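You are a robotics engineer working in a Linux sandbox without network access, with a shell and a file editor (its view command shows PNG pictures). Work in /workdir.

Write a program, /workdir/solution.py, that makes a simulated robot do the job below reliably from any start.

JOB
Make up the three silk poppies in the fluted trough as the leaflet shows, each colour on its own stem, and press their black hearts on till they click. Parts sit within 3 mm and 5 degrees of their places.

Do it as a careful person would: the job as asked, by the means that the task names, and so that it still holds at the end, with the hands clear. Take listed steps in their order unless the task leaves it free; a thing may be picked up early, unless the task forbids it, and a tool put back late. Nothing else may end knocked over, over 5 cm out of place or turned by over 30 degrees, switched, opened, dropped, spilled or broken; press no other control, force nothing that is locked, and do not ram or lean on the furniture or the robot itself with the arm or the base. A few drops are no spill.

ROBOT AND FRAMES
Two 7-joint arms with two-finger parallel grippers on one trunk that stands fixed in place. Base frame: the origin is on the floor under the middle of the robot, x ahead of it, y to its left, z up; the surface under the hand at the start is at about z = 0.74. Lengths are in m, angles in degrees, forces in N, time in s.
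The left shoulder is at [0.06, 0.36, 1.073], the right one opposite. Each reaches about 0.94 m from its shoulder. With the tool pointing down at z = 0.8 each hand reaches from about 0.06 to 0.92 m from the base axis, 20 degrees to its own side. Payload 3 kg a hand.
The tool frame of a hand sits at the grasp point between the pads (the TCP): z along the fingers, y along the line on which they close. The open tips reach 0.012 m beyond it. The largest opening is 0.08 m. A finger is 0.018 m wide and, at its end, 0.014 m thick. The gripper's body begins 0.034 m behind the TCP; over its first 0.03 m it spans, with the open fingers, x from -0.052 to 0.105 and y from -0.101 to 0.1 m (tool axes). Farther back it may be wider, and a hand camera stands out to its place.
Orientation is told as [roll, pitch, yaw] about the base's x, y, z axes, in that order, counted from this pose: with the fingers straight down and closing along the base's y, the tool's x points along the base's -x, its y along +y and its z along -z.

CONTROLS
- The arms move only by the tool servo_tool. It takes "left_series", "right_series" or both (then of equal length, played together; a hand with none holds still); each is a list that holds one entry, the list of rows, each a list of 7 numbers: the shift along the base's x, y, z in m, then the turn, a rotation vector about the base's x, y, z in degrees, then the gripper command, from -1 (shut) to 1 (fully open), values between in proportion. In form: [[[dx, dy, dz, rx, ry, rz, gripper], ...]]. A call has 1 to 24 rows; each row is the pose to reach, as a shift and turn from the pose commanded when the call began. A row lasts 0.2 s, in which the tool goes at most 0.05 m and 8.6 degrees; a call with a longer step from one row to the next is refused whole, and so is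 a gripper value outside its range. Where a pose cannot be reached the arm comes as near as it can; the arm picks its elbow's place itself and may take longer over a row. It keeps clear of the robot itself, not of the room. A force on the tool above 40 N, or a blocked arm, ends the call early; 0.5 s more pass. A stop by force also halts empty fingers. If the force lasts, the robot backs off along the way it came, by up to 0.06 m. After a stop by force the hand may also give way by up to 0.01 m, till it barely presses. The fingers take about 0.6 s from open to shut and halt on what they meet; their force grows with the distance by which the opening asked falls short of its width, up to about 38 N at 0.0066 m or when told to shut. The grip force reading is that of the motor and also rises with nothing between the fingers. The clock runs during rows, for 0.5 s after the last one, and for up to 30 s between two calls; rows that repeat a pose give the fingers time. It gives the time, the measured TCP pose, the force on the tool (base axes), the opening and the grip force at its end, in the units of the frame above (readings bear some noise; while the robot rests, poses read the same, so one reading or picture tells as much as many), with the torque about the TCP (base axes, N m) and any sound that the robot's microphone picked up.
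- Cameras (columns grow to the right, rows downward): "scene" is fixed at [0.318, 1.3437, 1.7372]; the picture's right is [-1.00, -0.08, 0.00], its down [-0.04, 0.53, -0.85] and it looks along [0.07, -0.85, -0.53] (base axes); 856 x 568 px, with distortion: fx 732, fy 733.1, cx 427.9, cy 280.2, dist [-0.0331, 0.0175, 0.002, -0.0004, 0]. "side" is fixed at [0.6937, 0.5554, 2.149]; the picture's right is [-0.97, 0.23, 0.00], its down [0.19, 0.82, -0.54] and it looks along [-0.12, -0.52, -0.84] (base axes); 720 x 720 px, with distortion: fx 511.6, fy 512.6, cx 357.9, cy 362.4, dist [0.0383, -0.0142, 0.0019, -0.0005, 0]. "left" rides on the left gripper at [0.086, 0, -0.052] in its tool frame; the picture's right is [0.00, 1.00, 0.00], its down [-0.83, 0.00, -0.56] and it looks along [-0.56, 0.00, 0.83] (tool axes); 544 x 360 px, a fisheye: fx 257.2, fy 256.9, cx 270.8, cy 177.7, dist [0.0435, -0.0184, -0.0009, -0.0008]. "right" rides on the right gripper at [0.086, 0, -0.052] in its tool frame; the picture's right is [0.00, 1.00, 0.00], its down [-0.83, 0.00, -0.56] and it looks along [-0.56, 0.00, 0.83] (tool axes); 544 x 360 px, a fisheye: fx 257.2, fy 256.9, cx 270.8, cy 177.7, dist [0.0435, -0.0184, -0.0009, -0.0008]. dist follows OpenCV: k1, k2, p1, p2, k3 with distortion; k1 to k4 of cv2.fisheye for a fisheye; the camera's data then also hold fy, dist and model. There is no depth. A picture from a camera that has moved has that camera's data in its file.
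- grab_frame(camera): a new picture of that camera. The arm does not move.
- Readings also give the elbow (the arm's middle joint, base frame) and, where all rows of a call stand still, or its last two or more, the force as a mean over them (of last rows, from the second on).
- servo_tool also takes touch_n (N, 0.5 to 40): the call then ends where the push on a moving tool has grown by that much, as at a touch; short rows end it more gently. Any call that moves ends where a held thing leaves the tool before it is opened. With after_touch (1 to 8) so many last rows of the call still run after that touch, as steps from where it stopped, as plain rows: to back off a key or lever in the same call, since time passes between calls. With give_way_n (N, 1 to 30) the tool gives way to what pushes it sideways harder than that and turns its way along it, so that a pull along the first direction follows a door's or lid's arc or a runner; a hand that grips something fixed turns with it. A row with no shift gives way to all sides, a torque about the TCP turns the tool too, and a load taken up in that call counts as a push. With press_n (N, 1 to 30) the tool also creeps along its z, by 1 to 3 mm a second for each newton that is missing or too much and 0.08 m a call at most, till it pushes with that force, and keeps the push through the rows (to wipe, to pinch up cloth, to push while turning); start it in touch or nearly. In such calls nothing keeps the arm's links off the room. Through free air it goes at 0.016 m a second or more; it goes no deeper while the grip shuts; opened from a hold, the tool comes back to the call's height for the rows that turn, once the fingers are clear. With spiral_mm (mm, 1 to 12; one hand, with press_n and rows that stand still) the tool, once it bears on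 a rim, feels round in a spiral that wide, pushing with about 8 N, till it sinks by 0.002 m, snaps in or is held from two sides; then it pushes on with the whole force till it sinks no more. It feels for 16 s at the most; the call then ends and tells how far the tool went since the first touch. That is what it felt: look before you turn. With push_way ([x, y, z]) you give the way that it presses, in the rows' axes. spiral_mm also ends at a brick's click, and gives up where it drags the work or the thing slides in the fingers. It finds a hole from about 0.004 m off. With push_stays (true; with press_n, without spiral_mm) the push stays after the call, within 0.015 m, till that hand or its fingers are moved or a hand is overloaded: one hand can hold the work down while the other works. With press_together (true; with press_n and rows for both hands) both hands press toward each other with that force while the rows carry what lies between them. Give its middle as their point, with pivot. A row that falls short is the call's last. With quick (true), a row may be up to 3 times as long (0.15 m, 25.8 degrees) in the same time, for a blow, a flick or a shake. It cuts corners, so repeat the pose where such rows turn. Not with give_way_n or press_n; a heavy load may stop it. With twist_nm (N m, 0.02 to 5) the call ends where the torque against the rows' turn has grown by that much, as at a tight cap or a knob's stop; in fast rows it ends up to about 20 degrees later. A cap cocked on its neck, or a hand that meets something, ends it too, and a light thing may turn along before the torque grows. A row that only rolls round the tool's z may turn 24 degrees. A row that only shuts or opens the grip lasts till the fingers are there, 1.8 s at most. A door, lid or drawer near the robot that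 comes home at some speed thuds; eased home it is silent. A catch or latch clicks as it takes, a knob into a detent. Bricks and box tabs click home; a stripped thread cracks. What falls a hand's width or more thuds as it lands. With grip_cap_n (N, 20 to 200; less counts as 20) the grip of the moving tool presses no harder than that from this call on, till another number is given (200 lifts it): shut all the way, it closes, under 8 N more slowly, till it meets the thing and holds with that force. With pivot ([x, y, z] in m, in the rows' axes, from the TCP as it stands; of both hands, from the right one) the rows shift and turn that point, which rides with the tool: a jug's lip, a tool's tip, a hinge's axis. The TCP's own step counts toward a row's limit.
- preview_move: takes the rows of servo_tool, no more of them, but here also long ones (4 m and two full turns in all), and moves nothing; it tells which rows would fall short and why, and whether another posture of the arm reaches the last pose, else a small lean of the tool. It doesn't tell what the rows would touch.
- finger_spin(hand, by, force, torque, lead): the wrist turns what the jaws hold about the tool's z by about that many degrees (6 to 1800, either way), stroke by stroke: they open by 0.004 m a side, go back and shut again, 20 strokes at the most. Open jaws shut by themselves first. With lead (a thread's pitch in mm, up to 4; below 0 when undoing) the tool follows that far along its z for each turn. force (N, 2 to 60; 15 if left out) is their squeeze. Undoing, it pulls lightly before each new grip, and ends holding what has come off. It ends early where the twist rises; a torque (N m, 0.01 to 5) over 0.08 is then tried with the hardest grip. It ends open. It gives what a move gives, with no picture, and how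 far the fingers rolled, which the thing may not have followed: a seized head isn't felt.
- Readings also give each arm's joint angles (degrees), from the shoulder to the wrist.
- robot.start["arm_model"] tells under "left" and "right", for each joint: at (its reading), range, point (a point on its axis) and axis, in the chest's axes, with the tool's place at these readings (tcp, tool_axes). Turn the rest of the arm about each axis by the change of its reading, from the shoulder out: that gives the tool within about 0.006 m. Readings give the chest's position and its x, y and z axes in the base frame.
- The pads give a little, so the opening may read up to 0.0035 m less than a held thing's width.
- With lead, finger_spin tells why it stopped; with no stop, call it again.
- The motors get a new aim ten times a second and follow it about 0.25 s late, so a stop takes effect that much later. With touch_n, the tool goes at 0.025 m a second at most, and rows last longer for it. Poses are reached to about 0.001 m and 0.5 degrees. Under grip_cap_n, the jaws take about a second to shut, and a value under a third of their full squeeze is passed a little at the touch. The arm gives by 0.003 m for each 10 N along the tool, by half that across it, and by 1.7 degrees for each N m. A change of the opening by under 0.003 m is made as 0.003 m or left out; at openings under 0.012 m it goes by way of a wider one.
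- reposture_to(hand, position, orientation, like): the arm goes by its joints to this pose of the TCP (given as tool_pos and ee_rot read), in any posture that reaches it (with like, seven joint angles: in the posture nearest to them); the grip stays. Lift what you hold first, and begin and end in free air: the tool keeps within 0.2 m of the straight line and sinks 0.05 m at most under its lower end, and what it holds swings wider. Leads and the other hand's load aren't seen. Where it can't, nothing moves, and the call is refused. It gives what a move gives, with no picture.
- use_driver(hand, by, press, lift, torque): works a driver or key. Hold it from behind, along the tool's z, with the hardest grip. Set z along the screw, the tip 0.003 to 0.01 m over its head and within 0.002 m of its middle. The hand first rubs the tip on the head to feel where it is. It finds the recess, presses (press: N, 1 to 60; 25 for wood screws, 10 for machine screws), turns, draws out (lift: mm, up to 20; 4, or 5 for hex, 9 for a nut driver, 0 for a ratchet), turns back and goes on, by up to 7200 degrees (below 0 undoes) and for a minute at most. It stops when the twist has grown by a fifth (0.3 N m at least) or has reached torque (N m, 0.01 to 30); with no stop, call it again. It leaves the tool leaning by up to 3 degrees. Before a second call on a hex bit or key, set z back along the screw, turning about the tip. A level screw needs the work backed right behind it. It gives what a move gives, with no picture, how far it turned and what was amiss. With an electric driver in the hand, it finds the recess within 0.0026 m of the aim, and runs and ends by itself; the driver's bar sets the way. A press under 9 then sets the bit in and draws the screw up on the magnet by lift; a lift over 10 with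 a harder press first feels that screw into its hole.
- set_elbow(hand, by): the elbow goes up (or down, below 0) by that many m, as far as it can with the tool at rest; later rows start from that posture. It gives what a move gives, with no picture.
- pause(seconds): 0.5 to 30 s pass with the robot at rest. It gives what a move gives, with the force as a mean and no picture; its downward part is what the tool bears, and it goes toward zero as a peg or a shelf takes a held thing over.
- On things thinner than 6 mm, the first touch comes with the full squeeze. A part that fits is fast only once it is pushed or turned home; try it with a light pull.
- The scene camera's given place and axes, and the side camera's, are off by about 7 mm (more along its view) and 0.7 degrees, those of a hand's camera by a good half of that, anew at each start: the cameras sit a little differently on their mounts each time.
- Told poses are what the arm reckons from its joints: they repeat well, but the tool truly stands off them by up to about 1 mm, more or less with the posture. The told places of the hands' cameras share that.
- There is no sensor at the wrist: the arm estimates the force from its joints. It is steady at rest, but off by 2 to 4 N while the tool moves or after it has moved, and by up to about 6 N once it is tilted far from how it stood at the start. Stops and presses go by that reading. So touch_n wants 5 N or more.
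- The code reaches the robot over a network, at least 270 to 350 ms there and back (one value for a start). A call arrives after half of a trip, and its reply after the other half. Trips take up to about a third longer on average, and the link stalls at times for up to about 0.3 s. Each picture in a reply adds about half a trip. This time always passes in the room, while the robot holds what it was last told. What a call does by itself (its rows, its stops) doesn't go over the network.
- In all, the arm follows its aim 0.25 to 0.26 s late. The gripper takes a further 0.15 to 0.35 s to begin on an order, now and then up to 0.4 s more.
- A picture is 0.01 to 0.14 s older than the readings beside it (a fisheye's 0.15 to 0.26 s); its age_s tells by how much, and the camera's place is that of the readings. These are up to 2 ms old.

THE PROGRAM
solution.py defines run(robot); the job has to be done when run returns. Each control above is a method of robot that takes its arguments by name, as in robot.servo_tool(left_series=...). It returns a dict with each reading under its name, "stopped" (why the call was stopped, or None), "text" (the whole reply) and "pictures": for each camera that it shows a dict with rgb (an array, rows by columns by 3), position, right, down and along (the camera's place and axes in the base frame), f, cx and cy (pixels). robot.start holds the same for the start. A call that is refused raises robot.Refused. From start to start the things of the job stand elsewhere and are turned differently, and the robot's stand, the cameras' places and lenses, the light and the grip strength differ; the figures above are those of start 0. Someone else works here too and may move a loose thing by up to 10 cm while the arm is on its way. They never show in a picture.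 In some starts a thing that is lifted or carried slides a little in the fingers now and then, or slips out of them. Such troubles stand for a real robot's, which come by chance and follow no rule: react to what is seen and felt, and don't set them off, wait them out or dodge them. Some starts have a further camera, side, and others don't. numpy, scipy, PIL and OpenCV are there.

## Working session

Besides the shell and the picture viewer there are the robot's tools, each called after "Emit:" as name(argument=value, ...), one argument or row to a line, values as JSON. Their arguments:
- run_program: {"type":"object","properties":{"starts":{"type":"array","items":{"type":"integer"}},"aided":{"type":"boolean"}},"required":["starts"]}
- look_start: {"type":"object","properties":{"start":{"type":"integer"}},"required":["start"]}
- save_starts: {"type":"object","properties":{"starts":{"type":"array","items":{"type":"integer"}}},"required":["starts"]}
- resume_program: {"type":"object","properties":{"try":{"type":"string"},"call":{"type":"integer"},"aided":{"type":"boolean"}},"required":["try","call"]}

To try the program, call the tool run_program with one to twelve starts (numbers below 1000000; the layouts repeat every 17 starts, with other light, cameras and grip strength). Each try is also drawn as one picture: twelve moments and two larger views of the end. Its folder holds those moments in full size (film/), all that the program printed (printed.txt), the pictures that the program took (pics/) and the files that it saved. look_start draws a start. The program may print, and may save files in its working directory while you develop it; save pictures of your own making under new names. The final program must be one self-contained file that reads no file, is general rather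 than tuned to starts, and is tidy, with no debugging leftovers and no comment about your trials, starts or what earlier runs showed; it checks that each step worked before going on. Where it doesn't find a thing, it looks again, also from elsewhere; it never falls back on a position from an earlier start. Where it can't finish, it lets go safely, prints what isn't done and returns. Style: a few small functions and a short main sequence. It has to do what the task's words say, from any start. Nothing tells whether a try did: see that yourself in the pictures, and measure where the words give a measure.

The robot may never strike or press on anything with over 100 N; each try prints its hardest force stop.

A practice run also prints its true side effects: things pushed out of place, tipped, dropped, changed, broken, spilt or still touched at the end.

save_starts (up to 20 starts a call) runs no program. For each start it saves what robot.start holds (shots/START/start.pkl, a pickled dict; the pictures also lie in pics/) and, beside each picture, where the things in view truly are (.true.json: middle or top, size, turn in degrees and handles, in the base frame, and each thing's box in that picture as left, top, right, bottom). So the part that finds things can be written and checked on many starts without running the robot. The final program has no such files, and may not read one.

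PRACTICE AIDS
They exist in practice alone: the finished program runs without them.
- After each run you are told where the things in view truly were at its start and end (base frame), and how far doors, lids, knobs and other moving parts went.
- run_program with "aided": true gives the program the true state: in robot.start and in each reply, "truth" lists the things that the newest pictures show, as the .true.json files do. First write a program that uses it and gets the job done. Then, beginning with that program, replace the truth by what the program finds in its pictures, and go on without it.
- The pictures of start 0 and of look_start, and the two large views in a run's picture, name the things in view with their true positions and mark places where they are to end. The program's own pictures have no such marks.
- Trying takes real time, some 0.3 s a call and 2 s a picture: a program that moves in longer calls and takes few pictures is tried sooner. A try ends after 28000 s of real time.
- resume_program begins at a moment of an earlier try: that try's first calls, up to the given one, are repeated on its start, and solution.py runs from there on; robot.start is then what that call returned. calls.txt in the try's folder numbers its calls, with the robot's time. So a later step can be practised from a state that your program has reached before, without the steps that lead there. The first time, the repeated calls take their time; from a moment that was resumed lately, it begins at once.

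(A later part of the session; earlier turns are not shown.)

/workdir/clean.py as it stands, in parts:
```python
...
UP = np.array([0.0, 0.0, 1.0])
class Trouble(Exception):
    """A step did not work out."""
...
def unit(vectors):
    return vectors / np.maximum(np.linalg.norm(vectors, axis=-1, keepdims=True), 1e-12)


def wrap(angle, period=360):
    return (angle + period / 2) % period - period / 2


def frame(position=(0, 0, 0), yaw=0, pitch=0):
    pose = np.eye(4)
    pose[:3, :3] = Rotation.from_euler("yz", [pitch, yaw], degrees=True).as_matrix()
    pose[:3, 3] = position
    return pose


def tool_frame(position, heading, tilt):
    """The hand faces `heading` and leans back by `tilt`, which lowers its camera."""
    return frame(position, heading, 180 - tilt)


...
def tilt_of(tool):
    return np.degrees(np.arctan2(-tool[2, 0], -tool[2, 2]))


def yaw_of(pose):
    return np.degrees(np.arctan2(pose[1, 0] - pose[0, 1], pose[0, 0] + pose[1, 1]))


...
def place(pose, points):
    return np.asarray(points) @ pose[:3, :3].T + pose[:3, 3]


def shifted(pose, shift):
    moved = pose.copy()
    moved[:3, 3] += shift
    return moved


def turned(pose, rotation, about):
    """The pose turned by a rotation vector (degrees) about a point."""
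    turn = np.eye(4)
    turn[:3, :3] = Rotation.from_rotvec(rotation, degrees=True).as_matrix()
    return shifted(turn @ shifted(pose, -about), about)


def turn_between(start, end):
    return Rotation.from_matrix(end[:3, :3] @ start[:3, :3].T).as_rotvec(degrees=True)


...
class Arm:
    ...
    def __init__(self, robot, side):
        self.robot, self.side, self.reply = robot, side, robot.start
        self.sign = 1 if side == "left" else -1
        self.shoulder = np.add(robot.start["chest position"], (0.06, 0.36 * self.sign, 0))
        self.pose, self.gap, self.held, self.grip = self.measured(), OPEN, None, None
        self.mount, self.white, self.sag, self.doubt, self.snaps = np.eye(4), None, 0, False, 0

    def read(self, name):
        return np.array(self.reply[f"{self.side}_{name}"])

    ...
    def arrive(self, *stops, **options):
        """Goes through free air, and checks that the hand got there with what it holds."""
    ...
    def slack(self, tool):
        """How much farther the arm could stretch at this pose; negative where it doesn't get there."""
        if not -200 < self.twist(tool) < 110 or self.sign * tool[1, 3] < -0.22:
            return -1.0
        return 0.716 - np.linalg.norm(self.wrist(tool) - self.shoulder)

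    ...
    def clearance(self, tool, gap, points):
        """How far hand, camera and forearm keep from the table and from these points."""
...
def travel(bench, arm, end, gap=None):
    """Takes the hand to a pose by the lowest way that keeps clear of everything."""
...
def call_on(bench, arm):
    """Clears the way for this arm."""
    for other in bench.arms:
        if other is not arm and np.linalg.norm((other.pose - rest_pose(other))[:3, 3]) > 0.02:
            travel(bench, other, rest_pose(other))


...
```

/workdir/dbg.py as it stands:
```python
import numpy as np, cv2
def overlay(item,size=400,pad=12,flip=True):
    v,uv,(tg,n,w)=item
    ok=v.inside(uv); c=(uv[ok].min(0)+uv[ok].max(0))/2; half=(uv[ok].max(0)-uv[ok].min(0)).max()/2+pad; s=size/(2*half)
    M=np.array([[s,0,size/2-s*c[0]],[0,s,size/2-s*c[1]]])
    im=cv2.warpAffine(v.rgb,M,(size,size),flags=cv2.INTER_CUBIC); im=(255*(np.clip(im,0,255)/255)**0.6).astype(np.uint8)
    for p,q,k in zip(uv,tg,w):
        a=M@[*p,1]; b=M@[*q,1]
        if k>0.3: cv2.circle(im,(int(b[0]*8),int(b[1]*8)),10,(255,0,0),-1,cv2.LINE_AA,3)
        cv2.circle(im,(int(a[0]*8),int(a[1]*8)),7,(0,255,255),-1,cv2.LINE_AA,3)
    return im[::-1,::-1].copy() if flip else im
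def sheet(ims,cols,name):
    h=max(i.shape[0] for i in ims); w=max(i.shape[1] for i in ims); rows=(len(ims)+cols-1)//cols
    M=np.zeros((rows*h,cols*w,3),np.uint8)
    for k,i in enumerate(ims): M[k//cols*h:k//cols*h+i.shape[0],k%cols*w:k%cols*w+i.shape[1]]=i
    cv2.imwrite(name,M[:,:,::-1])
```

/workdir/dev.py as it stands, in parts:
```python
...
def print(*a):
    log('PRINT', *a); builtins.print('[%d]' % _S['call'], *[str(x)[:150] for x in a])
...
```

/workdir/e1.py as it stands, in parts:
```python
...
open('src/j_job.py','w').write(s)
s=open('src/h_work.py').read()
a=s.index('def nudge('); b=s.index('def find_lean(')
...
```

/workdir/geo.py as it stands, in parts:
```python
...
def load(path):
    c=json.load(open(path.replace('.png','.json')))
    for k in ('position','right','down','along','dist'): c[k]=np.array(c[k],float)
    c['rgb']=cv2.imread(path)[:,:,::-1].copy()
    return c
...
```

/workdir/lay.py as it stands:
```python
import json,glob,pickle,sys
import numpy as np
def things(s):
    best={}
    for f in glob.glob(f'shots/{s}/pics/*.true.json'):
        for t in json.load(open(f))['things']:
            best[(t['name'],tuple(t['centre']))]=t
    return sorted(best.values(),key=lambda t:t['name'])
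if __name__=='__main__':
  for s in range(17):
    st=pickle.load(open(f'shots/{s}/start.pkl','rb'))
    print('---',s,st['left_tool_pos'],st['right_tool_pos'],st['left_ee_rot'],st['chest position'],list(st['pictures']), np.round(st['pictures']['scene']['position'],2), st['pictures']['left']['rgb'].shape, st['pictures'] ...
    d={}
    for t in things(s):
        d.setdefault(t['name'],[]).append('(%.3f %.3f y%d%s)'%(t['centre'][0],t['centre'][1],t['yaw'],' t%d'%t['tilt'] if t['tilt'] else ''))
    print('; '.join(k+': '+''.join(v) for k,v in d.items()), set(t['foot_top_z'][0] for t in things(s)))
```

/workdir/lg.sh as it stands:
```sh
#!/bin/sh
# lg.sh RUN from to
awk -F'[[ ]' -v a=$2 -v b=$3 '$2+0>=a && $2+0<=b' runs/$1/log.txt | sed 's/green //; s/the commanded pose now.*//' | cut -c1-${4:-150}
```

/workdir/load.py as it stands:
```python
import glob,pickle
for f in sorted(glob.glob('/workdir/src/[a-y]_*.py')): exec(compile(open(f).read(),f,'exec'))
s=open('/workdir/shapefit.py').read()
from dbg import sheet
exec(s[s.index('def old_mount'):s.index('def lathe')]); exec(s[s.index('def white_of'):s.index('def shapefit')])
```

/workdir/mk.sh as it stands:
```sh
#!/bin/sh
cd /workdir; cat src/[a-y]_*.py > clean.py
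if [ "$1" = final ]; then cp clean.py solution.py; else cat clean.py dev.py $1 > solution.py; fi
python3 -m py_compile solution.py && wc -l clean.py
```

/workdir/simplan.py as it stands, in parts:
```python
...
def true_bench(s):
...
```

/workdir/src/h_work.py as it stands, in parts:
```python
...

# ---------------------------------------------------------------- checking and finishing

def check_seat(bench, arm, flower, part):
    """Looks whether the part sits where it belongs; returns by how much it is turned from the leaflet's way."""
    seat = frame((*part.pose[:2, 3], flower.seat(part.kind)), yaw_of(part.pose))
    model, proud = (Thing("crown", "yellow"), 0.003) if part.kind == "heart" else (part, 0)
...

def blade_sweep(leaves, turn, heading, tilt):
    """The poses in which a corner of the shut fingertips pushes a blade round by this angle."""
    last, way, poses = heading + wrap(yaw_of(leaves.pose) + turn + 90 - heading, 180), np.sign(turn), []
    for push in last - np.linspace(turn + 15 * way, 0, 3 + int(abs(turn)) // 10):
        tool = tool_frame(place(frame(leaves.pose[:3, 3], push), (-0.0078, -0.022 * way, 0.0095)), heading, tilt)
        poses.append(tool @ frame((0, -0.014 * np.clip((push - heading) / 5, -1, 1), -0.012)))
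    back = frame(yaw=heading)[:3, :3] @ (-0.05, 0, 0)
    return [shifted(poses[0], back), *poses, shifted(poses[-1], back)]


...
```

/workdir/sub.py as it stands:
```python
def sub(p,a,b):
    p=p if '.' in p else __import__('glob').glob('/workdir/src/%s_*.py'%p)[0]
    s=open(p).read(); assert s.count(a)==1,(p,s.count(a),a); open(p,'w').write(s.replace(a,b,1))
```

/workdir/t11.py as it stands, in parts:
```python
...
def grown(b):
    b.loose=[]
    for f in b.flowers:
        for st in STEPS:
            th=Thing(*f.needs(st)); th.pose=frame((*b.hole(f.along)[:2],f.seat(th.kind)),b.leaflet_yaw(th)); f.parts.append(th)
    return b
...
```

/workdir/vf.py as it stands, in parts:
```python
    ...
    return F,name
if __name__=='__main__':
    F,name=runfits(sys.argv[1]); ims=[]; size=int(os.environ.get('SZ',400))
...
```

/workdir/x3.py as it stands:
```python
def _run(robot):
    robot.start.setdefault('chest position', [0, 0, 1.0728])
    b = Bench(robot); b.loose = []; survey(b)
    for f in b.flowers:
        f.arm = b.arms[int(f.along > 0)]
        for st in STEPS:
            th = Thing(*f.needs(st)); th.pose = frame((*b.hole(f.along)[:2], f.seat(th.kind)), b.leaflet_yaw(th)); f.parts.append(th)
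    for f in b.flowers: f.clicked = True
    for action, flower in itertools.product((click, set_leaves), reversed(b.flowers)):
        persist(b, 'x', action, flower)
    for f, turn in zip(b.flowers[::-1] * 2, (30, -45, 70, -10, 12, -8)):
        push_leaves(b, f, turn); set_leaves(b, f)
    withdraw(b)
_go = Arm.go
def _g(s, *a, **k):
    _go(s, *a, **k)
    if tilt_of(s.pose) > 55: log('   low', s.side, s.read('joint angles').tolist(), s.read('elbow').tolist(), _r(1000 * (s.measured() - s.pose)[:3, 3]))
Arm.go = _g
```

```bash
cd /workdir && cat > ik.py <<'EOF'
from load import *
from scipy.optimize import least_squares
S=pickle.load(open('shots/0/start.pkl','rb'))
def fk(side,q):
    m=S['arm_model'][side]; T=np.eye(4); pts=[]
    for a,p,d in zip(m['axis'],m['point'],np.subtract(q,m['at'])):
        pts.append(place(T,p)); T=T@turned(np.eye(4),unit(np.array(a))*d,np.array(p))
    P=np.eye(4); P[:3,:3]=Rotation.from_matrix(np.array(m['tool_axes']).T).as_matrix(); P[:3,3]=m['tcp']
    return shifted(T@P,S['chest position']),np.array(pts)+S['chest position']
def ik(side,goal,q0,swivel=0):
    sh=np.array([0.06,0.36*(1 if side=='left' else -1),1.0728])
    def f(q):
        P,pts=fk(side,q); n=unit(np.cross(UP,pts[5]-sh))
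        return np.r_[(P-goal)[:3,3]*100,turn_between(goal,P)/5,((pts[3]-sh)@n-swivel)*30]
    r=least_squares(f,q0,method='lm'); return r.x,r.cost
if __name__=='__main__':
  for side,y,z in (('left',0.04,0.833),('right',-0.04,0.855),('right',-0.13,0.844),('left',-0.04,0.855)):
    sg=1 if side=='left' else -1; base=np.degrees(np.arctan2(y-0.36*sg,0.72))
    print(side,y,'plane',round(base))
    for h in (base,base+10*sg,base+20*sg,base+30*sg,base-10*sg):
        q=np.array(S['arm_model'][side]['at']); out=''
        for t in range(10,76,5):
            q,c=ik(side,tool_frame((0.77,y,z),h,t),q)
            if t in (50,60,70): out+=' | t%d j5 %.0f j6 %.0f j7 %.0f c%.0e'%(t,*q[4:],c)
        print('  h%.0f'%h,out)
EOF
python3 ik.py
```

```text
left 0.04 plane -24
  h-24  | t50 j5 1 j6 -21 j7 -1 c2e-26 | t60 j5 1 j6 -34 j7 -0 c4e-28 | t70 j5 1 j6 -46 j7 -0 c6e-28
  h-14  | t50 j5 -117 j6 5 j7 121 c4e-28 | t60 j5 -148 j6 15 j7 154 c2e-28 | t70 j5 -159 j6 29 j7 165 c2e-27
  h-4  | t50 j5 -104 j6 14 j7 117 c1e-27 | t60 j5 -128 j6 22 j7 140 c2e-27 | t70 j5 -140 j6 34 j7 154 c7e-28
  h6  | t50 j5 -94 j6 23 j7 115 c4e-28 | t60 j5 -113 j6 30 j7 133 c8e-28 | t70 j5 -125 j6 40 j7 145 c2e-27
  h-34  | t50 j5 118 j6 4 j7 -122 c3e-28 | t60 j5 150 j6 15 j7 -155 c6e-28 | t70 j5 160 j6 29 j7 -166 c9e-28
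right -0.04 plane 24
  h24  | t50 j5 1 j6 -19 j7 -1 c3e-27 | t60 j5 1 j6 -33 j7 -0 c1e-29 | t70 j5 1 j6 -45 j7 -0 c9e-28
  h14  | t50 j5 -113 j6 5 j7 116 c1e-27 | t60 j5 -146 j6 14 j7 151 c2e-27 | t70 j5 -158 j6 28 j7 164 c2e-29
  h4  | t50 j5 -101 j6 14 j7 113 c1e-28 | t60 j5 -126 j6 21 j7 138 c3e-28 | t70 j5 -139 j6 33 j7 152 c2e-28
  h-6  | t50 j5 -92 j6 23 j7 112 c1e-27 | t60 j5 -111 j6 29 j7 131 c5e-28 | t70 j5 -124 j6 39 j7 144 c1e-28
  h34  | t50 j5 114 j6 4 j7 -117 c4e-28 | t60 j5 148 j6 13 j7 -152 c5e-28 | t70 j5 159 j6 28 j7 -165 c6e-28
right -0.13 plane 18
  h18  | t50 j5 1 j6 -24 j7 -0 c1e-27 | t60 j5 1 j6 -38 j7 -0 c2e-27 | t70 j5 0 j6 -50 j7 -0 c1e-28
  h8  | t50 j5 -129 j6 6 j7 133 c2e-27 | t60 j5 -152 j6 18 j7 158 c2e-27 | t70 j5 -160 j6 33 j7 167 c2e-28
  h-2  | t50 j5 -112 j6 15 j7 124 c5e-28 | t60 j5 -132 j6 24 j7 146 c1e-27 | t70 j5 -143 j6 37 j7 157 c9e-28
  h-12  | t50 j5 -100 j6 23 j7 121 c4e-28 | t60 j5 -117 j6 31 j7 138 c2e-27 | t70 j5 -127 j6 42 j7 149 c4e-28
  h28  | t50 j5 130 j6 6 j7 -134 c2e-27 | t60 j5 154 j6 18 j7 -159 c1e-27 | t70 j5 161 j6 33 j7 -168 c3e-28
left -0.04 plane -29
  h-29  | t50 j5 2 j6 -14 j7 -2 c1e-27 | t60 j5 1 j6 -27 j7 -1 c1e-28 | t70 j5 1 j6 -39 j7 -0 c8e-28
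  h-19  | t50 j5 -94 j6 4 j7 98 c1e-27 | t60 j5 -136 j6 10 j7 140 c1e-27 | t70 j5 -154 j6 23 j7 160 c2e-27
  h-9  | t50 j5 -89 j6 13 j7 101 c3e-28 | t60 j5 -118 j6 19 j7 129 c1e-27 | t70 j5 -135 j6 29 j7 147 c2e-28
  h1  | t50 j5 -83 j6 23 j7 103 c3e-27 | t60 j5 -105 j6 28 j7 124 c1e-27 | t70 j5 -120 j6 37 j7 138 c1e-28
  h-39  | t50 j5 94 j6 3 j7 -97 c2e-27 | t60 j5 138 j6 9 j7 -142 c2e-27 | t70 j5 156 j6 23 j7 -161 c3e-28
```

```bash
cd /workdir && cat t11.py | head -30; cat > t14.py <<'EOF'
from ik import *
from lay import things
for s in range(17):
    t=[t for t in things(s) if 'trough' in t['name']][0]; print(s,np.round(t['centre'][:2],3),t['yaw'],end=' | ')
print()
for side,y,z in (('left',0.04,0.833),('right',-0.04,0.855),('right',-0.13,0.844),('left',-0.04,0.855),('left',-0.13,0.844)):
    sg=1 if side=='left' else -1; base=np.degrees(np.arctan2(y-0.36*sg,0.72))
    print(side,y,'plane',round(base))
    for h in (-15,0,15):
        q=np.array(S['arm_model'][side]['at']); out=''
        for u in np.linspace(0,1,10): q,c=ik(side,tool_frame((0.65,y,0.95),u*(h-180*sg),0),q)
        for t in range(0,-91,-5):
            q,c=ik(side,tool_frame((0.65 if t>-40 else 0.77,y,z),h+180,t),q)
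            if t in (-40,-60,-75,-90): out+=' | t%d %.0f %.0f %.0f%s'%(t,*q[4:],'!'*(c>1e-6))
        print('  h%.0f'%h,out)
EOF
python3 t14.py
```

```text
from simplan import *
def grown(b):
    b.loose=[]
    for f in b.flowers:
        for st in STEPS:
            th=Thing(*f.needs(st)); th.pose=frame((*b.hole(f.along)[:2],f.seat(th.kind)),b.leaflet_yaw(th)); f.parts.append(th)
    return b
if __name__=='__main__':
  for s in (6,4,3):
    b=grown(true_bench(s))
    for f in b.flowers:
        lv=f.parts[1]; P=lv.pose; out=''; arm=b.arms[int(f.along>0)]; pts=b.points(lv)
        for turn in (-80,-40,-6,6,40,80):
            lv.pose=P@frame(yaw=-turn); ah=yaw_of(b.trough.pose)+90
            r=max((min(arm.clearance(p,0,pts) for p in blade_sweep(lv,turn,ah+sd,t)),sd,t) for sd in range(-20,21,5) for t in (60,65,70))
            sw=blade_sweep(lv,turn,ah+r[1],r[2]); out+=' | %d: %.0f h%d t%d tw%.0f'%(turn,r[0]*1000,r[1],r[2],arm.twist(sw[0]))
        lv.pose=P; print(s,f.colour,out)
0 [ 0.754 -0.054] -71.0 | 1 [ 0.799 -0.043] -76.0 | 2 [ 0.777 -0.034] -91.0 | 3 [ 0.731 -0.046] -102.0 | 4 [ 0.767 -0.054] -68.0 | 5 [ 0.721 -0.039] -87.0 | 6 [ 0.782 -0.044] -91.0 | 7 [ 0.742 -0.038] -111.0 | 8 [ 0.75  -0.033] -103.0 | 9 [ 0.713 -0.034] -102.0 | 10 [ 0.751 -0.034] -101.0 | 11 [ 0.725 -0.049] -79.0 | 12 [ 0.759 -0.05 ] -114.0 | 13 [ 0.757 -0.04 ] -94.0 | 14 [ 0.727 -0.051] -102.0 | 15 [ 0.736 -0.034] -77.0 | 16 [ 0.743 -0.048] -86.0 | 
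left 0.04 plane -24Traceback (most recent call last):
  File "/workdir/t14.py", line 14, in <module>
    if t in (-40,-60,-75,-90): out+=' | t%d %.0f %.0f %.0f%s'%(t,*q[4:],'!'*(c>1e-6))
                                                                        ~~~^^~~~~~~~
TypeError: can't multiply sequence by non-int of type 'numpy.bool'
```

```bash
cd /workdir && sed -i "s/'!'\*(c>1e-6)/'!'*int(c>1e-6)/" t14.py && python3 t14.py | tail -20
```

```text
left 0.04 plane -24
  h-15  | t-40 -66 3 -111 | t-60 -151 14 -24 | t-75 -163 37 -11 | t-90 -166 59 -7
  h0  | t-40 -70 15 -93 | t-60 -121 25 -43 | t-75 -138 43 -26 | t-90 -145 62 -18
  h15  | t-40 -65 27 -85 | t-60 -101 37 -51 | t-75 -117 51 -36 | t-90 -126 67 -28
right -0.04 plane 24
  h-15  | t-40 -63 28 -87 | t-60 -100 37 -53 | t-75 -116 51 -38 | t-90 -125 67 -29
  h0  | t-40 -67 15 -97 | t-60 -120 25 -45 | t-75 -137 42 -27 | t-90 -145 61 -19
  h15  | t-40 -60 3 -116 | t-60 -149 13 -27 | t-75 -163 35 -12 | t-90 -166 57 -7
right -0.13 plane 18
  h-15  | t-40 -73 21 -82 | t-60 -113 33 -44 | t-75 -127 50 -29 | t-90 -134 68 -22
  h0  | t-40 -80 9 -90 | t-60 -136 23 -32 | t-75 -149 43 -18 | t-90 -154 64 -12
  h15  | t-40 -75 -3 -108 | t-60 -171 15 -7 | t-75 -175 39 -3 | t-90 -176 62 -2
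left -0.04 plane -29
  h-15  | t-40 -51 10 -121 | t-60 -128 13 -45 | t-75 -151 32 -21 | t-90 -158 53 -13
  h0  | t-40 -57 22 -102 | t-60 -106 27 -56 | t-75 -126 41 -36 | t-90 -137 59 -26
  h15  | t-40 -55 35 -91 | t-60 -89 41 -61 | t-75 -107 52 -46 | t-90 -118 66 -37
left -0.13 plane -34
  h-15  | t-40 -41 19 -126 | t-60 -104 16 -67 | t-75 -135 29 -35 | t-90 -148 48 -22
  h0  | t-40 -47 31 -108 | t-60 -90 31 -70 | t-75 -113 41 -48 | t-90 -127 56 -36
  h15  | t-40 -45 47 -99 | t-60 -77 47 -73 | t-75 -95 55 -58 | t-90 -109 65 -50
```

```bash
cd /workdir && cat > e2.py <<'EOF'
from sub import sub
s=open('src/h_work.py').read()
a=s.index('def blade_sweep(')
s=s[:a]+'''def blade_sweep(leaves, turn, ahead):
    """The poses in which a corner of the shut fingertips, pointing `ahead`, pushes a blade round by this angle."""
    last, way, poses = ahead + wrap(yaw_of(leaves.pose) + turn + 90 - ahead, 180), np.sign(turn), []
    for push in last - np.linspace(turn + 15 * way, 0, 3 + int(abs(turn)) // 10):
        tool = tool_frame(place(frame(leaves.pose[:3, 3], push), (-0.0078, -0.022 * way, 0.0095)), ahead + 180, LAID_LOW)
        poses.append(tool @ frame((0, 0.014 * np.clip((push - ahead) / 5, -1, 1), -0.012)))
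    back = frame(yaw=ahead)[:3, :3] @ (-0.05, 0, 0)
    return [shifted(poses[0], back), *poses, shifted(poses[-1], back)]


def push_leaves(bench, flower, turn):
    """Under the petals there is no room to grip the leaves, so they are turned from the front, with the hand laid low.
    The wrist bends that way only if the fingers point to the arm's own side."""
    leaves, ahead = flower.parts[1], yaw_of(bench.trough.pose) + 90
    points = bench.points(leaves)

    def room(arm, heading):
        reaching = np.degrees(np.arctan2(*(leaves.pose[:3, 3] - arm.shoulder)[1::-1]))
        return min(arm.sign * (heading - reaching) / 2000 - 0.008,
                   *(arm.clearance(pose, 0, points) for pose in blade_sweep(leaves, turn, heading)))

    arm, heading = max(itertools.product(bench.arms, ahead + np.arange(-20, 21, 5)), key=lambda choice: room(*choice))
    if room(arm, heading) < 0.001:
        raise Trouble("there is no room to turn the leaves")
    sweep = blade_sweep(leaves, turn, heading)
    front = tool_frame(place(frame(leaves.pose[:3, 3], heading), (-0.13, 0, 0.08)), heading + 180, -20)
    call_on(bench, arm)
    travel(bench, arm, front, 0)
    arm.arrive(sweep[0], sweep[1], step=0.012)
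    arm.arrive(*sweep[2:-1], step=0.002)
    arm.arrive(sweep[-1], front, step=0.012)
'''
s=s.replace('''# ---------------------------------------------------------------- checking and finishing
''','''# ---------------------------------------------------------------- checking and finishing

LAID_LOW = -80  # the tilt at which the fingers reach in under the petals

''')
open('src/h_work.py','w').write(s)
EOF
python3 e2.py; ./mk.sh; cat load.py; cat > t15.py <<'EOF'
from t11 import *
import load
for s in (4,12,6):
    b=grown(true_bench(s))
    for f in b.flowers:
      for T in (-75,-80,-85):
        blade_sweep.__globals__['LAID_LOW']=T
        lv=f.parts[1]; P=lv.pose; out=''; pts=b.points(lv)
        for turn in (-80,-40,-6,6,40,80):
            lv.pose=P@frame(yaw=-turn); ah=yaw_of(b.trough.pose)+90
            def room(arm,h):
                reaching = np.degrees(np.arctan2(*(lv.pose[:3, 3] - arm.shoulder)[1::-1]))
                return min(arm.sign * (h - reaching) / 2000 - 0.008,*(arm.clearance(pose, 0, pts) for pose in blade_sweep(lv, turn, h)))
            r=max((room(a,ah+sd),sd,i) for sd in range(-20,21,5) for i,a in enumerate(b.arms))
            arm=b.arms[r[2]]; sw=blade_sweep(lv,turn,ah+r[1]); out+=' | %d: %.0f %s h%d sl%.0f'%(turn,r[0]*1000,arm.side[0],r[1],1000*arm.slack(sw[1]))
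        lv.pose=P; print(s,f.colour[0],T,out)
EOF
python3 t15.py
```

```text
1269 clean.py
import glob,pickle
for f in sorted(glob.glob('/workdir/src/[a-y]_*.py')): exec(compile(open(f).read(),f,'exec'))
s=open('/workdir/shapefit.py').read()
from dbg import sheet
exec(s[s.index('def old_mount'):s.index('def lathe')]); exec(s[s.index('def white_of'):s.index('def shapefit')])
4 b -75  | -80: 14 l h-10 sl-9 | -40: 14 l h-10 sl7 | -6: 14 l h-10 sl18 | 6: 16 l h0 sl-39 | 40: 6 l h15 sl-51 | 80: 6 l h15 sl-35
4 b -80  | -80: 14 l h-10 sl-10 | -40: 14 l h-10 sl5 | -6: 14 l h-10 sl16 | 6: 17 l h-5 sl-30 | 40: 7 l h15 sl-54 | 80: 7 l h15 sl-39
4 b -85  | -80: 14 l h-10 sl-13 | -40: 14 l h-10 sl3 | -6: 14 l h-10 sl14 | 6: 17 l h-5 sl-33 | 40: 6 l h15 sl-59 | 80: 7 l h15 sl-43
4 c -75  | -80: 9 l h-10 sl68 | -40: 13 l h-10 sl84 | -6: 13 l h-10 sl94 | 6: 2 l h15 sl18 | 40: 2 l h15 sl29 | 80: 2 l h15 sl45
4 c -80  | -80: 10 l h-10 sl67 | -40: 13 l h-10 sl82 | -6: 13 l h-10 sl93 | 6: 1 l h-5 sl47 | 40: 1 l h-5 sl82 | 80: 1 l h-5 sl97
4 c -85  | -80: 9 l h-10 sl64 | -40: 13 l h-10 sl80 | -6: 13 l h-10 sl90 | 6: 2 l h-10 sl56 | 40: 2 l h-10 sl89 | 80: 2 l h-10 sl104
4 r -75  | -80: 12 l h-5 sl124 | -40: 12 l h-5 sl139 | -6: 12 l h-5 sl149 | 6: 11 l h-10 sl125 | 40: 6 l h-20 sl165 | 80: 6 l h5 sl142
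4 r -80  | -80: 13 l h-5 sl121 | -40: 13 l h-5 sl137 | -6: 13 l h-5 sl147 | 6: 11 l h-10 sl123 | 40: 6 l h5 sl124 | 80: 7 l h5 sl139
4 r -85  | -80: 13 l h-5 sl118 | -40: 13 l h-5 sl133 | -6: 13 l h-5 sl143 | 6: 13 l h-5 sl110 | 40: 6 l h5 sl120 | 80: 6 l h5 sl135
12 b -75  | -80: 15 r h-15 sl191 | -40: 15 r h-15 sl184 | -6: 15 r h-15 sl172 | 6: 14 r h-5 sl214 | 40: 6 r h15 sl225 | 80: 6 r h15 sl218
12 b -80  | -80: 15 r h-15 sl187 | -40: 15 r h-15 sl180 | -6: 15 r h-15 sl168 | 6: 16 r h-5 sl211 | 40: 6 r h5 sl211 | 80: 7 r h5 sl202
12 b -85  | -80: 15 r h-15 sl183 | -40: 15 r h-15 sl175 | -6: 15 r h-15 sl163 | 6: 16 r h-5 sl207 | 40: 6 r h15 sl223 | 80: 6 r h5 sl199
12 c -75  | -80: 9 r h-10 sl138 | -40: 14 r h-10 sl130 | -6: 14 r h-10 sl118 | 6: 2 r h15 sl165 | 40: 2 r h15 sl166 | 80: 2 r h15 sl157
12 c -80  | -80: 10 r h-10 sl135 | -40: 14 r h-10 sl127 | -6: 14 r h-10 sl115 | 6: 1 r h-5 sl148 | 40: 1 r h-5 sl123 | 80: 1 r h-5 sl113
12 c -85  | -80: 9 r h-10 sl131 | -40: 15 r h-15 sl107 | -6: 15 r h-15 sl95 | 6: 2 r h-10 sl131 | 40: 2 r h-10 sl105 | 80: 2 r h-10 sl94
12 r -75  | -80: 15 r h-20 sl28 | -40: 15 r h-20 sl19 | -6: 15 r h-20 sl6 | 6: 13 r h-15 sl45 | 40: 6 r h-20 sl-1 | 80: 6 r h5 sl62
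12 r -80  | -80: 16 r h-20 sl24 | -40: 16 r h-20 sl14 | -6: 16 r h-20 sl2 | 6: 14 r h-15 sl41 | 40: 6 r h5 sl70 | 80: 7 r h5 sl60
12 r -85  | -80: 16 r h-20 sl19 | -40: 16 r h-20 sl9 | -6: 16 r h-20 sl-3 | 6: 15 r h-10 sl52 | 40: 6 r h5 sl67 | 80: 6 r h5 sl57
6 b -75  | -80: 10 l h5 sl31 | -40: 10 l h5 sl46 | -6: 10 l h5 sl53 | 6: 9 r h-15 sl177 | 40: 6 l h15 sl38 | 80: 6 l h15 sl51
6 b -80  | -80: 11 l h5 sl30 | -40: 11 l h5 sl45 | -6: 11 l h5 sl52 | 6: 9 r h-15 sl176 | 40: 7 l h15 sl36 | 80: 7 l h15 sl49
6 b -85  | -80: 10 r h-20 sl175 | -40: 10 r h-20 sl176 | -6: 10 r h-20 sl169 | 6: 9 r h-15 sl174 | 40: 6 l h15 sl33 | 80: 7 l h15 sl47
6 c -75  | -80: 9 r h-10 sl157 | -40: 9 r h-10 sl158 | -6: 9 r h-10 sl150 | 6: 2 l h15 sl80 | 40: 2 l h15 sl93 | 80: 2 l h15 sl106
6 c -80  | -80: 9 r h-10 sl156 | -40: 12 r h-15 sl151 | -6: 12 r h-15 sl142 | 6: 1 r h-5 sl154 | 40: 1 r h-5 sl146 | 80: 1 r h-5 sl144
6 c -85  | -80: 9 r h-10 sl155 | -40: 12 r h-15 sl148 | -6: 12 r h-15 sl140 | 6: 2 r h-10 sl149 | 40: 2 r h-10 sl138 | 80: 2 r h-10 sl135
6 r -75  | -80: 15 r h-20 sl92 | -40: 15 r h-20 sl89 | -6: 15 r h-20 sl80 | 6: 13 r h-15 sl97 | 40: 6 r h-20 sl69 | 80: 6 l h5 sl151
6 r -80  | -80: 16 r h-20 sl90 | -40: 16 r h-20 sl87 | -6: 16 r h-20 sl77 | 6: 14 r h-15 sl95 | 40: 6 l h5 sl140 | 80: 6 r h-5 sl92
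6 r -85  | -80: 16 r h-20 sl86 | -40: 16 r h-20 sl84 | -6: 16 r h-20 sl74 | 6: 13 r h-15 sl92 | 40: 6 l h5 sl138 | 80: 6 r h-15 sl70
```

```bash
cd /workdir && python3 - <<'EOF'
from sub import sub
sub('h','(-0.0078, -0.022 * way, 0.0095)','(-0.0077, -0.019 * way, 0.012)')
EOF
cat > t15.py <<'EOF'
from t11 import *
import ik
for s in (4,12,6,1,7):
    b=grown(true_bench(s))
    for f in b.flowers:
        lv=f.parts[1]; P=lv.pose; out=''; pts=b.points(lv)
        for turn in (-80,-6,6,80):
            lv.pose=P@frame(yaw=-turn); ah=yaw_of(b.trough.pose)+90
            def room(arm,h):
                reaching = np.degrees(np.arctan2(*(lv.pose[:3, 3] - arm.shoulder)[1::-1]))
                return min(arm.sign * (h - reaching) / 2000 - 0.008,*(min(arm.clearance(pose, 0, pts),arm.slack(pose)+0.005) for pose in blade_sweep(lv, turn, h)))
            r=max((room(a,ah+sd),sd,i) for sd in range(-40,41,5) for i,a in enumerate(b.arms))
            arm=b.arms[r[2]]; sw=blade_sweep(lv,turn,ah+r[1]); out+=' | %d: %.0f %s h%d sl%.0f'%(turn,r[0]*1000,arm.side[0],r[1],1000*arm.slack(sw[-2]))
            q,c=ik.ik(arm.side,sw[-2],[20,30,0,80,-130,45,-30]); out+=' j%.0f,%.0f%s'%(q[3],q[4],'!'*int(c>1e-6))
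        lv.pose=P; print(s,f.colour[0],out)
EOF
python3 t15.py
```

```text
4 b  | -80: 8 l h-20 sl37 j60,-115 | -6: 13 l h-10 sl18 j50,-102 | 6: 5 l h-20 sl0 j31,-103 | 80: 1 l h-20 sl0 j31,-103
4 c  | -80: 10 l h-5 sl83 j78,-106 | -6: 13 l h-10 sl94 j82,-112 | 6: 4 l h-5 sl46 j65,-103 | 80: 4 l h-5 sl46 j65,-103
4 r  | -80: 16 r h-40 sl130 j92,-109 | -6: 16 r h-40 sl130 j92,-109 | 6: 11 l h-10 sl122 j90,-118 | 80: 6 l h5 sl87 j80,-100
12 b  | -80: 13 r h-15 sl162 j100,-97 | -6: 13 r h-15 sl162 j100,-97 | 6: 15 r h-5 sl206 j111,-113 | 80: 9 l h40 sl60 j70,-101
12 c  | -80: 10 r h-5 sl123 j90,-102 | -6: 13 r h-10 sl109 j86,-97 | 6: 6 l h30 sl108 j86,-121 | 80: 6 l h30 sl108 j86,-121
12 r  | -80: 13 r h-15 sl13 j47,-86 | -6: 13 r h-15 sl13 j47,-86 | 6: 14 r h-15 sl37 j61,-89 | 80: 6 r h5 sl89 j80,-111
6 b  | -80: 10 l h5 sl51 j66,-114 | -6: 10 l h5 sl51 j66,-114 | 6: 9 r h-15 sl170 j103,-132 | 80: 6 l h5 sl17 j49,-108
6 c  | -80: 9 r h-10 sl142 j95,-125 | -6: 10 r h-15 sl136 j94,-118 | 6: 6 l h30 sl40 j62,-94 | 80: 6 l h30 sl40 j62,-94
6 r  | -80: 16 r h-40 sl12 j46,-84 | -6: 16 r h-40 sl12 j46,-84 | 6: 14 r h-15 sl89 j80,-113 | 80: 6 r h-5 sl102 j84,-127
1 b  | -80: 8 l h-15 sl30 j56,-118 | -6: 12 l h-5 sl15 j48,-105 | 6: 4 l h-20 sl-1 j26,-111! | 80: 1 r h-15 sl127 j94,-153
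1 c  | -80: 10 l h-5 sl83 j78,-117 | -6: 11 l h-5 sl83 j78,-117 | 6: 4 l h-5 sl47 j65,-113 | 80: 4 l h-5 sl47 j65,-113
1 r  | -80: 16 r h-40 sl68 j73,-99 | -6: 16 r h-40 sl68 j73,-99 | 6: 10 r h-25 sl97 j83,-120 | 80: 6 l h5 sl84 j79,-111
7 b  | -80: 13 r h-15 sl176 j104,-99 | -6: 13 r h-15 sl176 j104,-99 | 6: 15 r h-5 sl218 j113,-116 | 80: 9 l h40 sl68 j73,-98
7 c  | -80: 10 r h-5 sl137 j94,-104 | -6: 13 r h-10 sl124 j90,-99 | 6: 6 l h30 sl123 j90,-118 | 80: 6 l h30 sl123 j90,-118
7 r  | -80: 14 r h-20 sl13 j47,-84 | -6: 14 r h-20 sl13 j47,-84 | 6: 14 r h-15 sl53 j68,-91 | 80: 6 r h5 sl103 j84,-113
```

```bash
cd /workdir && python3 - <<'EOF'
from sub import sub
sub('h','''        return min(arm.sign * (heading - reaching) / 2000 - 0.008,
                   *(arm.clearance(pose, 0, points) for pose in blade_sweep(leaves, turn, heading)))

    arm, heading = max(itertools.product(bench.arms, ahead + np.arange(-20, 21, 5)), key=lambda choice: room(*choice))''','''        return min((arm.sign * (heading - reaching) - 10) / 2000,
                   *(min(arm.clearance(pose, 0, points), arm.slack(pose) / 2) for pose in blade_sweep(leaves, turn, heading)))

    arm, heading = max(itertools.product(bench.arms, ahead + np.arange(-30, 31, 5)), key=lambda choice: room(*choice))''')
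sub('h','(-0.13, 0, 0.08)','(-0.15, 0, 0.08)')
sub('x3.py','tilt_of(s.pose) > 55','tilt_of(s.pose) < -15')
sub('x3.py','''    for action, flower in itertools.product((click, set_leaves), reversed(b.flowers)):''','''    for action, flower in itertools.product((set_leaves,), reversed(b.flowers)):''')
EOF
./mk.sh x3.py
```

```text
1269 clean.py
```

Emit:
resume_program(
  try="028_start210",
  call=771,
)

```text
start 210: the program ran to its end; ended at 1585 s after 90 calls; force stops 3, the hardest at 40 N; side effects: none; picture: runs/031_start210/film.png
truly, at the start (base frame, m): fluted trough middle [0.782, -0.044, 0.767], turned -91.0 degrees; short stem middle [0.86, 0.198, 0.812], turned -90.0 degrees; leaf pair middle [0.794, 0.134, 0.748], turned -91.0 degrees; flower calyx middle [0.714, 0.056, 0.744], turned -87.0 degrees; wide petal ring middle [0.829, -0.309, 0.748], turned -79.0 degrees; small petal cup middle [0.609, -0.425, 0.751], turned -86.0 degrees; long stem middle [0.86, 0.299, 0.842], turned -90.0 degrees; leaf pair middle [0.804, 0.249, 0.748], turned -64.0 degrees; flower calyx middle [0.715, 0.231, 0.744], turned -60.0 degrees; wide petal ring middle [0.897, -0.43, 0.748], turned -33.0 degrees; small petal cup middle [0.615, -0.184, 0.751], turned -51.0 degrees; medium stem middle [0.86, 0.247, 0.827], turned -90.0 degrees; leaf pair middle [0.787, 0.397, 0.748], turned 4.0 degrees; flower calyx middle [0.594, 0.176, 0.744], turned -10.0 degrees; wide petal ring middle [0.811, -0.212, 0.748], turned -3.0 degrees; small petal cup middle [0.653, -0.262, 0.751], turned -13.0 degrees
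truly, at the end (base frame, m): fluted trough middle [0.782, -0.044, 0.767], turned -91.0 degrees; short stem middle [0.784, 0.042, 0.826], turned -118.0 degrees; leaf pair middle [0.782, -0.043, 0.854], turned -67.0 degrees; flower calyx middle [0.785, 0.043, 0.871], turned -104.0 degrees; wide petal ring middle [0.785, 0.043, 0.884], turned -163.0 degrees; small petal cup middle [0.785, 0.043, 0.892], turned -126.0 degrees; long stem middle [0.782, -0.044, 0.856], turned -114.0 degrees; leaf pair middle [0.784, 0.043, 0.83], turned -44.0 degrees; flower calyx middle [0.782, -0.044, 0.931], turned -62.0 degrees; wide petal ring middle [0.782, -0.044, 0.944], turned 54.0 degrees; small petal cup middle [0.782, -0.044, 0.952], turned 18.0 degrees; medium stem middle [0.782, -0.127, 0.841], turned -179.0 degrees; leaf pair middle [0.782, -0.127, 0.842], turned -67.0 degrees; flower calyx middle [0.783, -0.125, 0.901], turned -27.0 degrees; wide petal ring middle [0.783, -0.125, 0.914], turned -16.0 degrees; small petal cup middle [0.783, -0.125, 0.922], turned 99.0 degrees
[17] x: the right arm stopped: stopped in row 8 (right hand): the force on the tool passed its limit at 40 N (the readings are from after the stop) (hand o
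[46] x: the right arm fell short
[48] x: the left arm stopped: stopped in row 3 (left hand): the force on the tool passed its limit at 40 N (the readings are from after the stop) (hand on 
[51] x: the right arm fell short
Traceback (most recent call last):
  File "solution.py", line 1334, in run
    try: _run(_Robot(robot))
         ~~~~^^^^^^^^^^^^^^^
  File "solution.py", line 1349, in _run
    push_leaves(b, f, turn); set_leaves(b, f)
                             ~~~~~~~~~~^^^^^^
  File "solution.py", line 1240, in set_leaves
    wanted = -check_seat(bench, flower.arm, flower, flower.parts[1])
              ~~~~~~~~~~^^^^^^^^^^^^^^^^^^^^^^^^^^^^^^^^^^^^^^^^^^^^
  File "solution.py", line 1307, in g
    out = f(*a, **k)
  File "solution.py", line 1077, in check_seat
    travel(bench, arm, arm.within(tool_frame(front, heading, 15)), OPEN)
    ~~~~~~^^^^^^^^^^^^^^^^^^^^^^^^^^^^^^^^^^^^^^^^^^^^^^^^^^^^^^^^^^^^^^
  File "solution.py", line 721, in travel
    arm.arrive(*route, gap=gap)
    ~~~~~~~~~~^^^^^^^^^^^^^^^^^
  File "solution.py", line 496, in arrive
    self.go(*stops, **options)
    ~~~~~~~^^^^^^^^^^^^^^^^^^^
  File "solution.py", line 1353, in _g
    _go(s, *a, **k)
    ~~~^^^^^^^^^^^^
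  File "solution.py", line 491, in go
    raise Trouble(f"the {self.side} arm stopped: {self.reply['stopped']}")
<run_path>.Trouble: the left arm stopped: stopped in row 7 (left hand): the force on the tool passed its limit at 40 N (the readings are from after the stop) (hand on the other arm); the commanded pose is now the measured one

calls 90 sim 1584.7 real 151 P57 P8 P15 P30
```

```bash
cd /workdir && ./lg.sh 031_start210 10 140 260 | grep -v SURVEY | head -60; grep -n "raise_elbow" -A5 src/e_arm.py | head
```

```text
[14 1403s]   SEAT leaves dz -0.2 share 0.76 yaw err 0.9
[16 1406s]   SEAT leaves dz 0.8 share 0.71 yaw err -0.4
[17 1411s]    ! stopped in row 8 (right hand): the force on the tool passed its limit at 40 N (the readings are from after the stop) (hand on the other arm); the commanded pose is now the measured one [] [-1.1, 1.4, -0.6] [2.7, 0.4, -0.7]
[17 1411s] PRINT x: the right arm stopped: stopped in row 8 (right hand): the force on the tool passed its limit at 40 N (the readings are from after the stop) (hand on the other arm); the commanded pose is now the measured one
[20 1416s]    elbow right
[28 1428s]    elbow right
[36 1441s]   SEAT leaves dz -3.3 share 0.69 yaw err -57.7
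[37 1444s]    elbow right
[40 1454s]    low left [49.2, 41.3, -7.3, 85.6, -15.3, 40.9, -121.3] [0.2441, 0.162, 1.256] [-0.1, -0.9, -0.2]
[41 1458s]    low left [77.5, 86.1, -66.5, 71.2, -49.2, 16.9, -49.4] [0.2019, 0.0661, 1.0621] [0.1, -0.7, 0.3]
[43 1464s]    low left [66.6, 88.1, -59.6, 50.8, -44.0, 26.6, -61.1] [0.251, 0.0971, 1.042] [0.1, -0.8, 0.4]
[44 1468s]    low left [48.8, 41.1, -6.8, 85.8, -15.6, 40.8, -121.2] [0.2451, 0.1638, 1.2571] [-0.1, -0.4, 0.3]
[44 1468s]   PUSH blue poppy 57.7
[45 1470s]    elbow right
[46 1472s] PRINT x: the right arm fell short
[47 1474s]    low left [45.8, 40.4, -5.4, 89.0, -13.3, 35.9, -122.8] [0.252, 0.1739, 1.2609] [8.0, 14.0, -8.0]
[48 1475s]    ! stopped in row 3 (left hand): the force on the tool passed its limit at 40 N (the readings are from after the stop) (hand on the other arm); the commanded pose is now the measured one [] [-0.9, -0.2, 0.7] [2.0, 2.5, 0.1]
[48 1475s] PRINT x: the left arm stopped: stopped in row 3 (left hand): the force on the tool passed its limit at 40 N (the readings are from after the stop) (hand on the other arm); the commanded pose is now the measured one
[49 1477s]    low left [45.3, 35.6, -4.7, 87.5, -14.3, 44.1, -123.9] [0.2409, 0.1858, 1.282] [1.0, 3.6, -6.7]
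[51 1480s] PRINT x: the right arm fell short
[52 1482s]    low left [44.9, 32.4, -3.6, 84.5, -13.7, 50.0, -125.1] [0.233, 0.1948, 1.296] [-0.2, -0.6, -2.2]
[60 1496s]    elbow right
[68 1510s]   SEAT leaves dz -1.8 share 0.80 yaw err -8.9
[70 1518s]    low right [32.5, 21.7, -6.6, 118.2, -23.7, 27.5, -117.7] [0.2279, -0.2639, 1.3359] [-0.1, -0.0, 0.9]
[71 1522s]    low right [66.7, 61.9, -52.1, 99.8, -113.5, 27.8, -3.7] [0.2399, -0.108, 1.177] [-0.1, 0.3, 0.4]
[72 1524s]    low right [65.4, 62.5, -51.8, 98.1, -113.3, 27.3, -4.2] [0.246, -0.1111, 1.1739] [-0.2, 0.4, 0.4]
[73 1528s]    low right [32.9, 21.7, -6.9, 118.2, -23.6, 27.7, -117.5] [0.2271, -0.263, 1.3359] [-0.2, -0.0, 0.5]
[73 1528s]   PUSH blue poppy 8.9
[76 1536s]   SEAT leaves dz -1.8 share 0.77 yaw err -8.5
[78 1545s]    low right [33.2, 22.0, -7.3, 118.0, -23.2, 27.4, -118.0] [0.228, -0.2622, 1.335] [1.6, 0.6, -0.2]
[79 1549s]    low right [67.5, 63.3, -53.6, 99.3, -112.4, 26.3, -3.3] [0.2382, -0.1042, 1.1709] [0.9, 0.6, 0.1]
[80 1551s]    low right [65.7, 64.0, -53.3, 97.0, -112.1, 25.7, -4.2] [0.2461, -0.1089, 1.1671] [1.3, 0.2, 0.4]
[81 1555s]    low right [33.2, 21.9, -7.2, 118.0, -23.9, 27.6, -117.4] [0.228, -0.263, 1.3359] [1.1, 0.4, 0.6]
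[81 1555s]   PUSH blue poppy 15.3
[84 1563s]   SEAT leaves dz -2.0 share 0.73 yaw err -0.3
[86 1572s]    low right [38.1, 33.2, -0.8, 100.8, -24.2, 33.4, -117.8] [0.251, -0.211, 1.2919] [0.4, 1.1, 0.7]
[87 1576s]    low right [76.6, 83.3, -67.8, 81.8, -81.2, 11.1, -18.2] [0.2081, -0.0689, 1.079] [0.7, 1.4, 0.3]
[88 1578s]    low right [73.3, 83.1, -66.5, 78.0, -79.4, 12.0, -21.6] [0.224, -0.0769, 1.0781] [0.4, 0.9, 0.4]
[89 1582s]    low right [37.4, 33.3, 0.0, 100.8, -24.4, 33.4, -117.9] [0.2532, -0.2129, 1.292] [0.7, 1.2, 0.2]
[89 1582s]   PUSH red poppy 30.0
[90 1585s]    ! stopped in row 7 (left hand): the force on the tool passed its limit at 40 N (the readings are from after the stop) (hand on the other arm); the commanded pose is now the measured one [] [-0.4, 0.0, -1.7] [0.4, 0.9, -0.7]
[90 1585s] Traceback (most recent call last):
74:    def raise_elbow(self):
75-        """Left to itself the elbow sinks to one side, move by move."""
76-        sideways = unit(np.cross(UP, self.wrist(self.pose) - self.shoulder))
77-        if abs((self.read("elbow") - self.shoulder) @ sideways) > 0.06:
78-            self.reply = self.robot.set_elbow(hand=self.side, by=0.3)
79-
```

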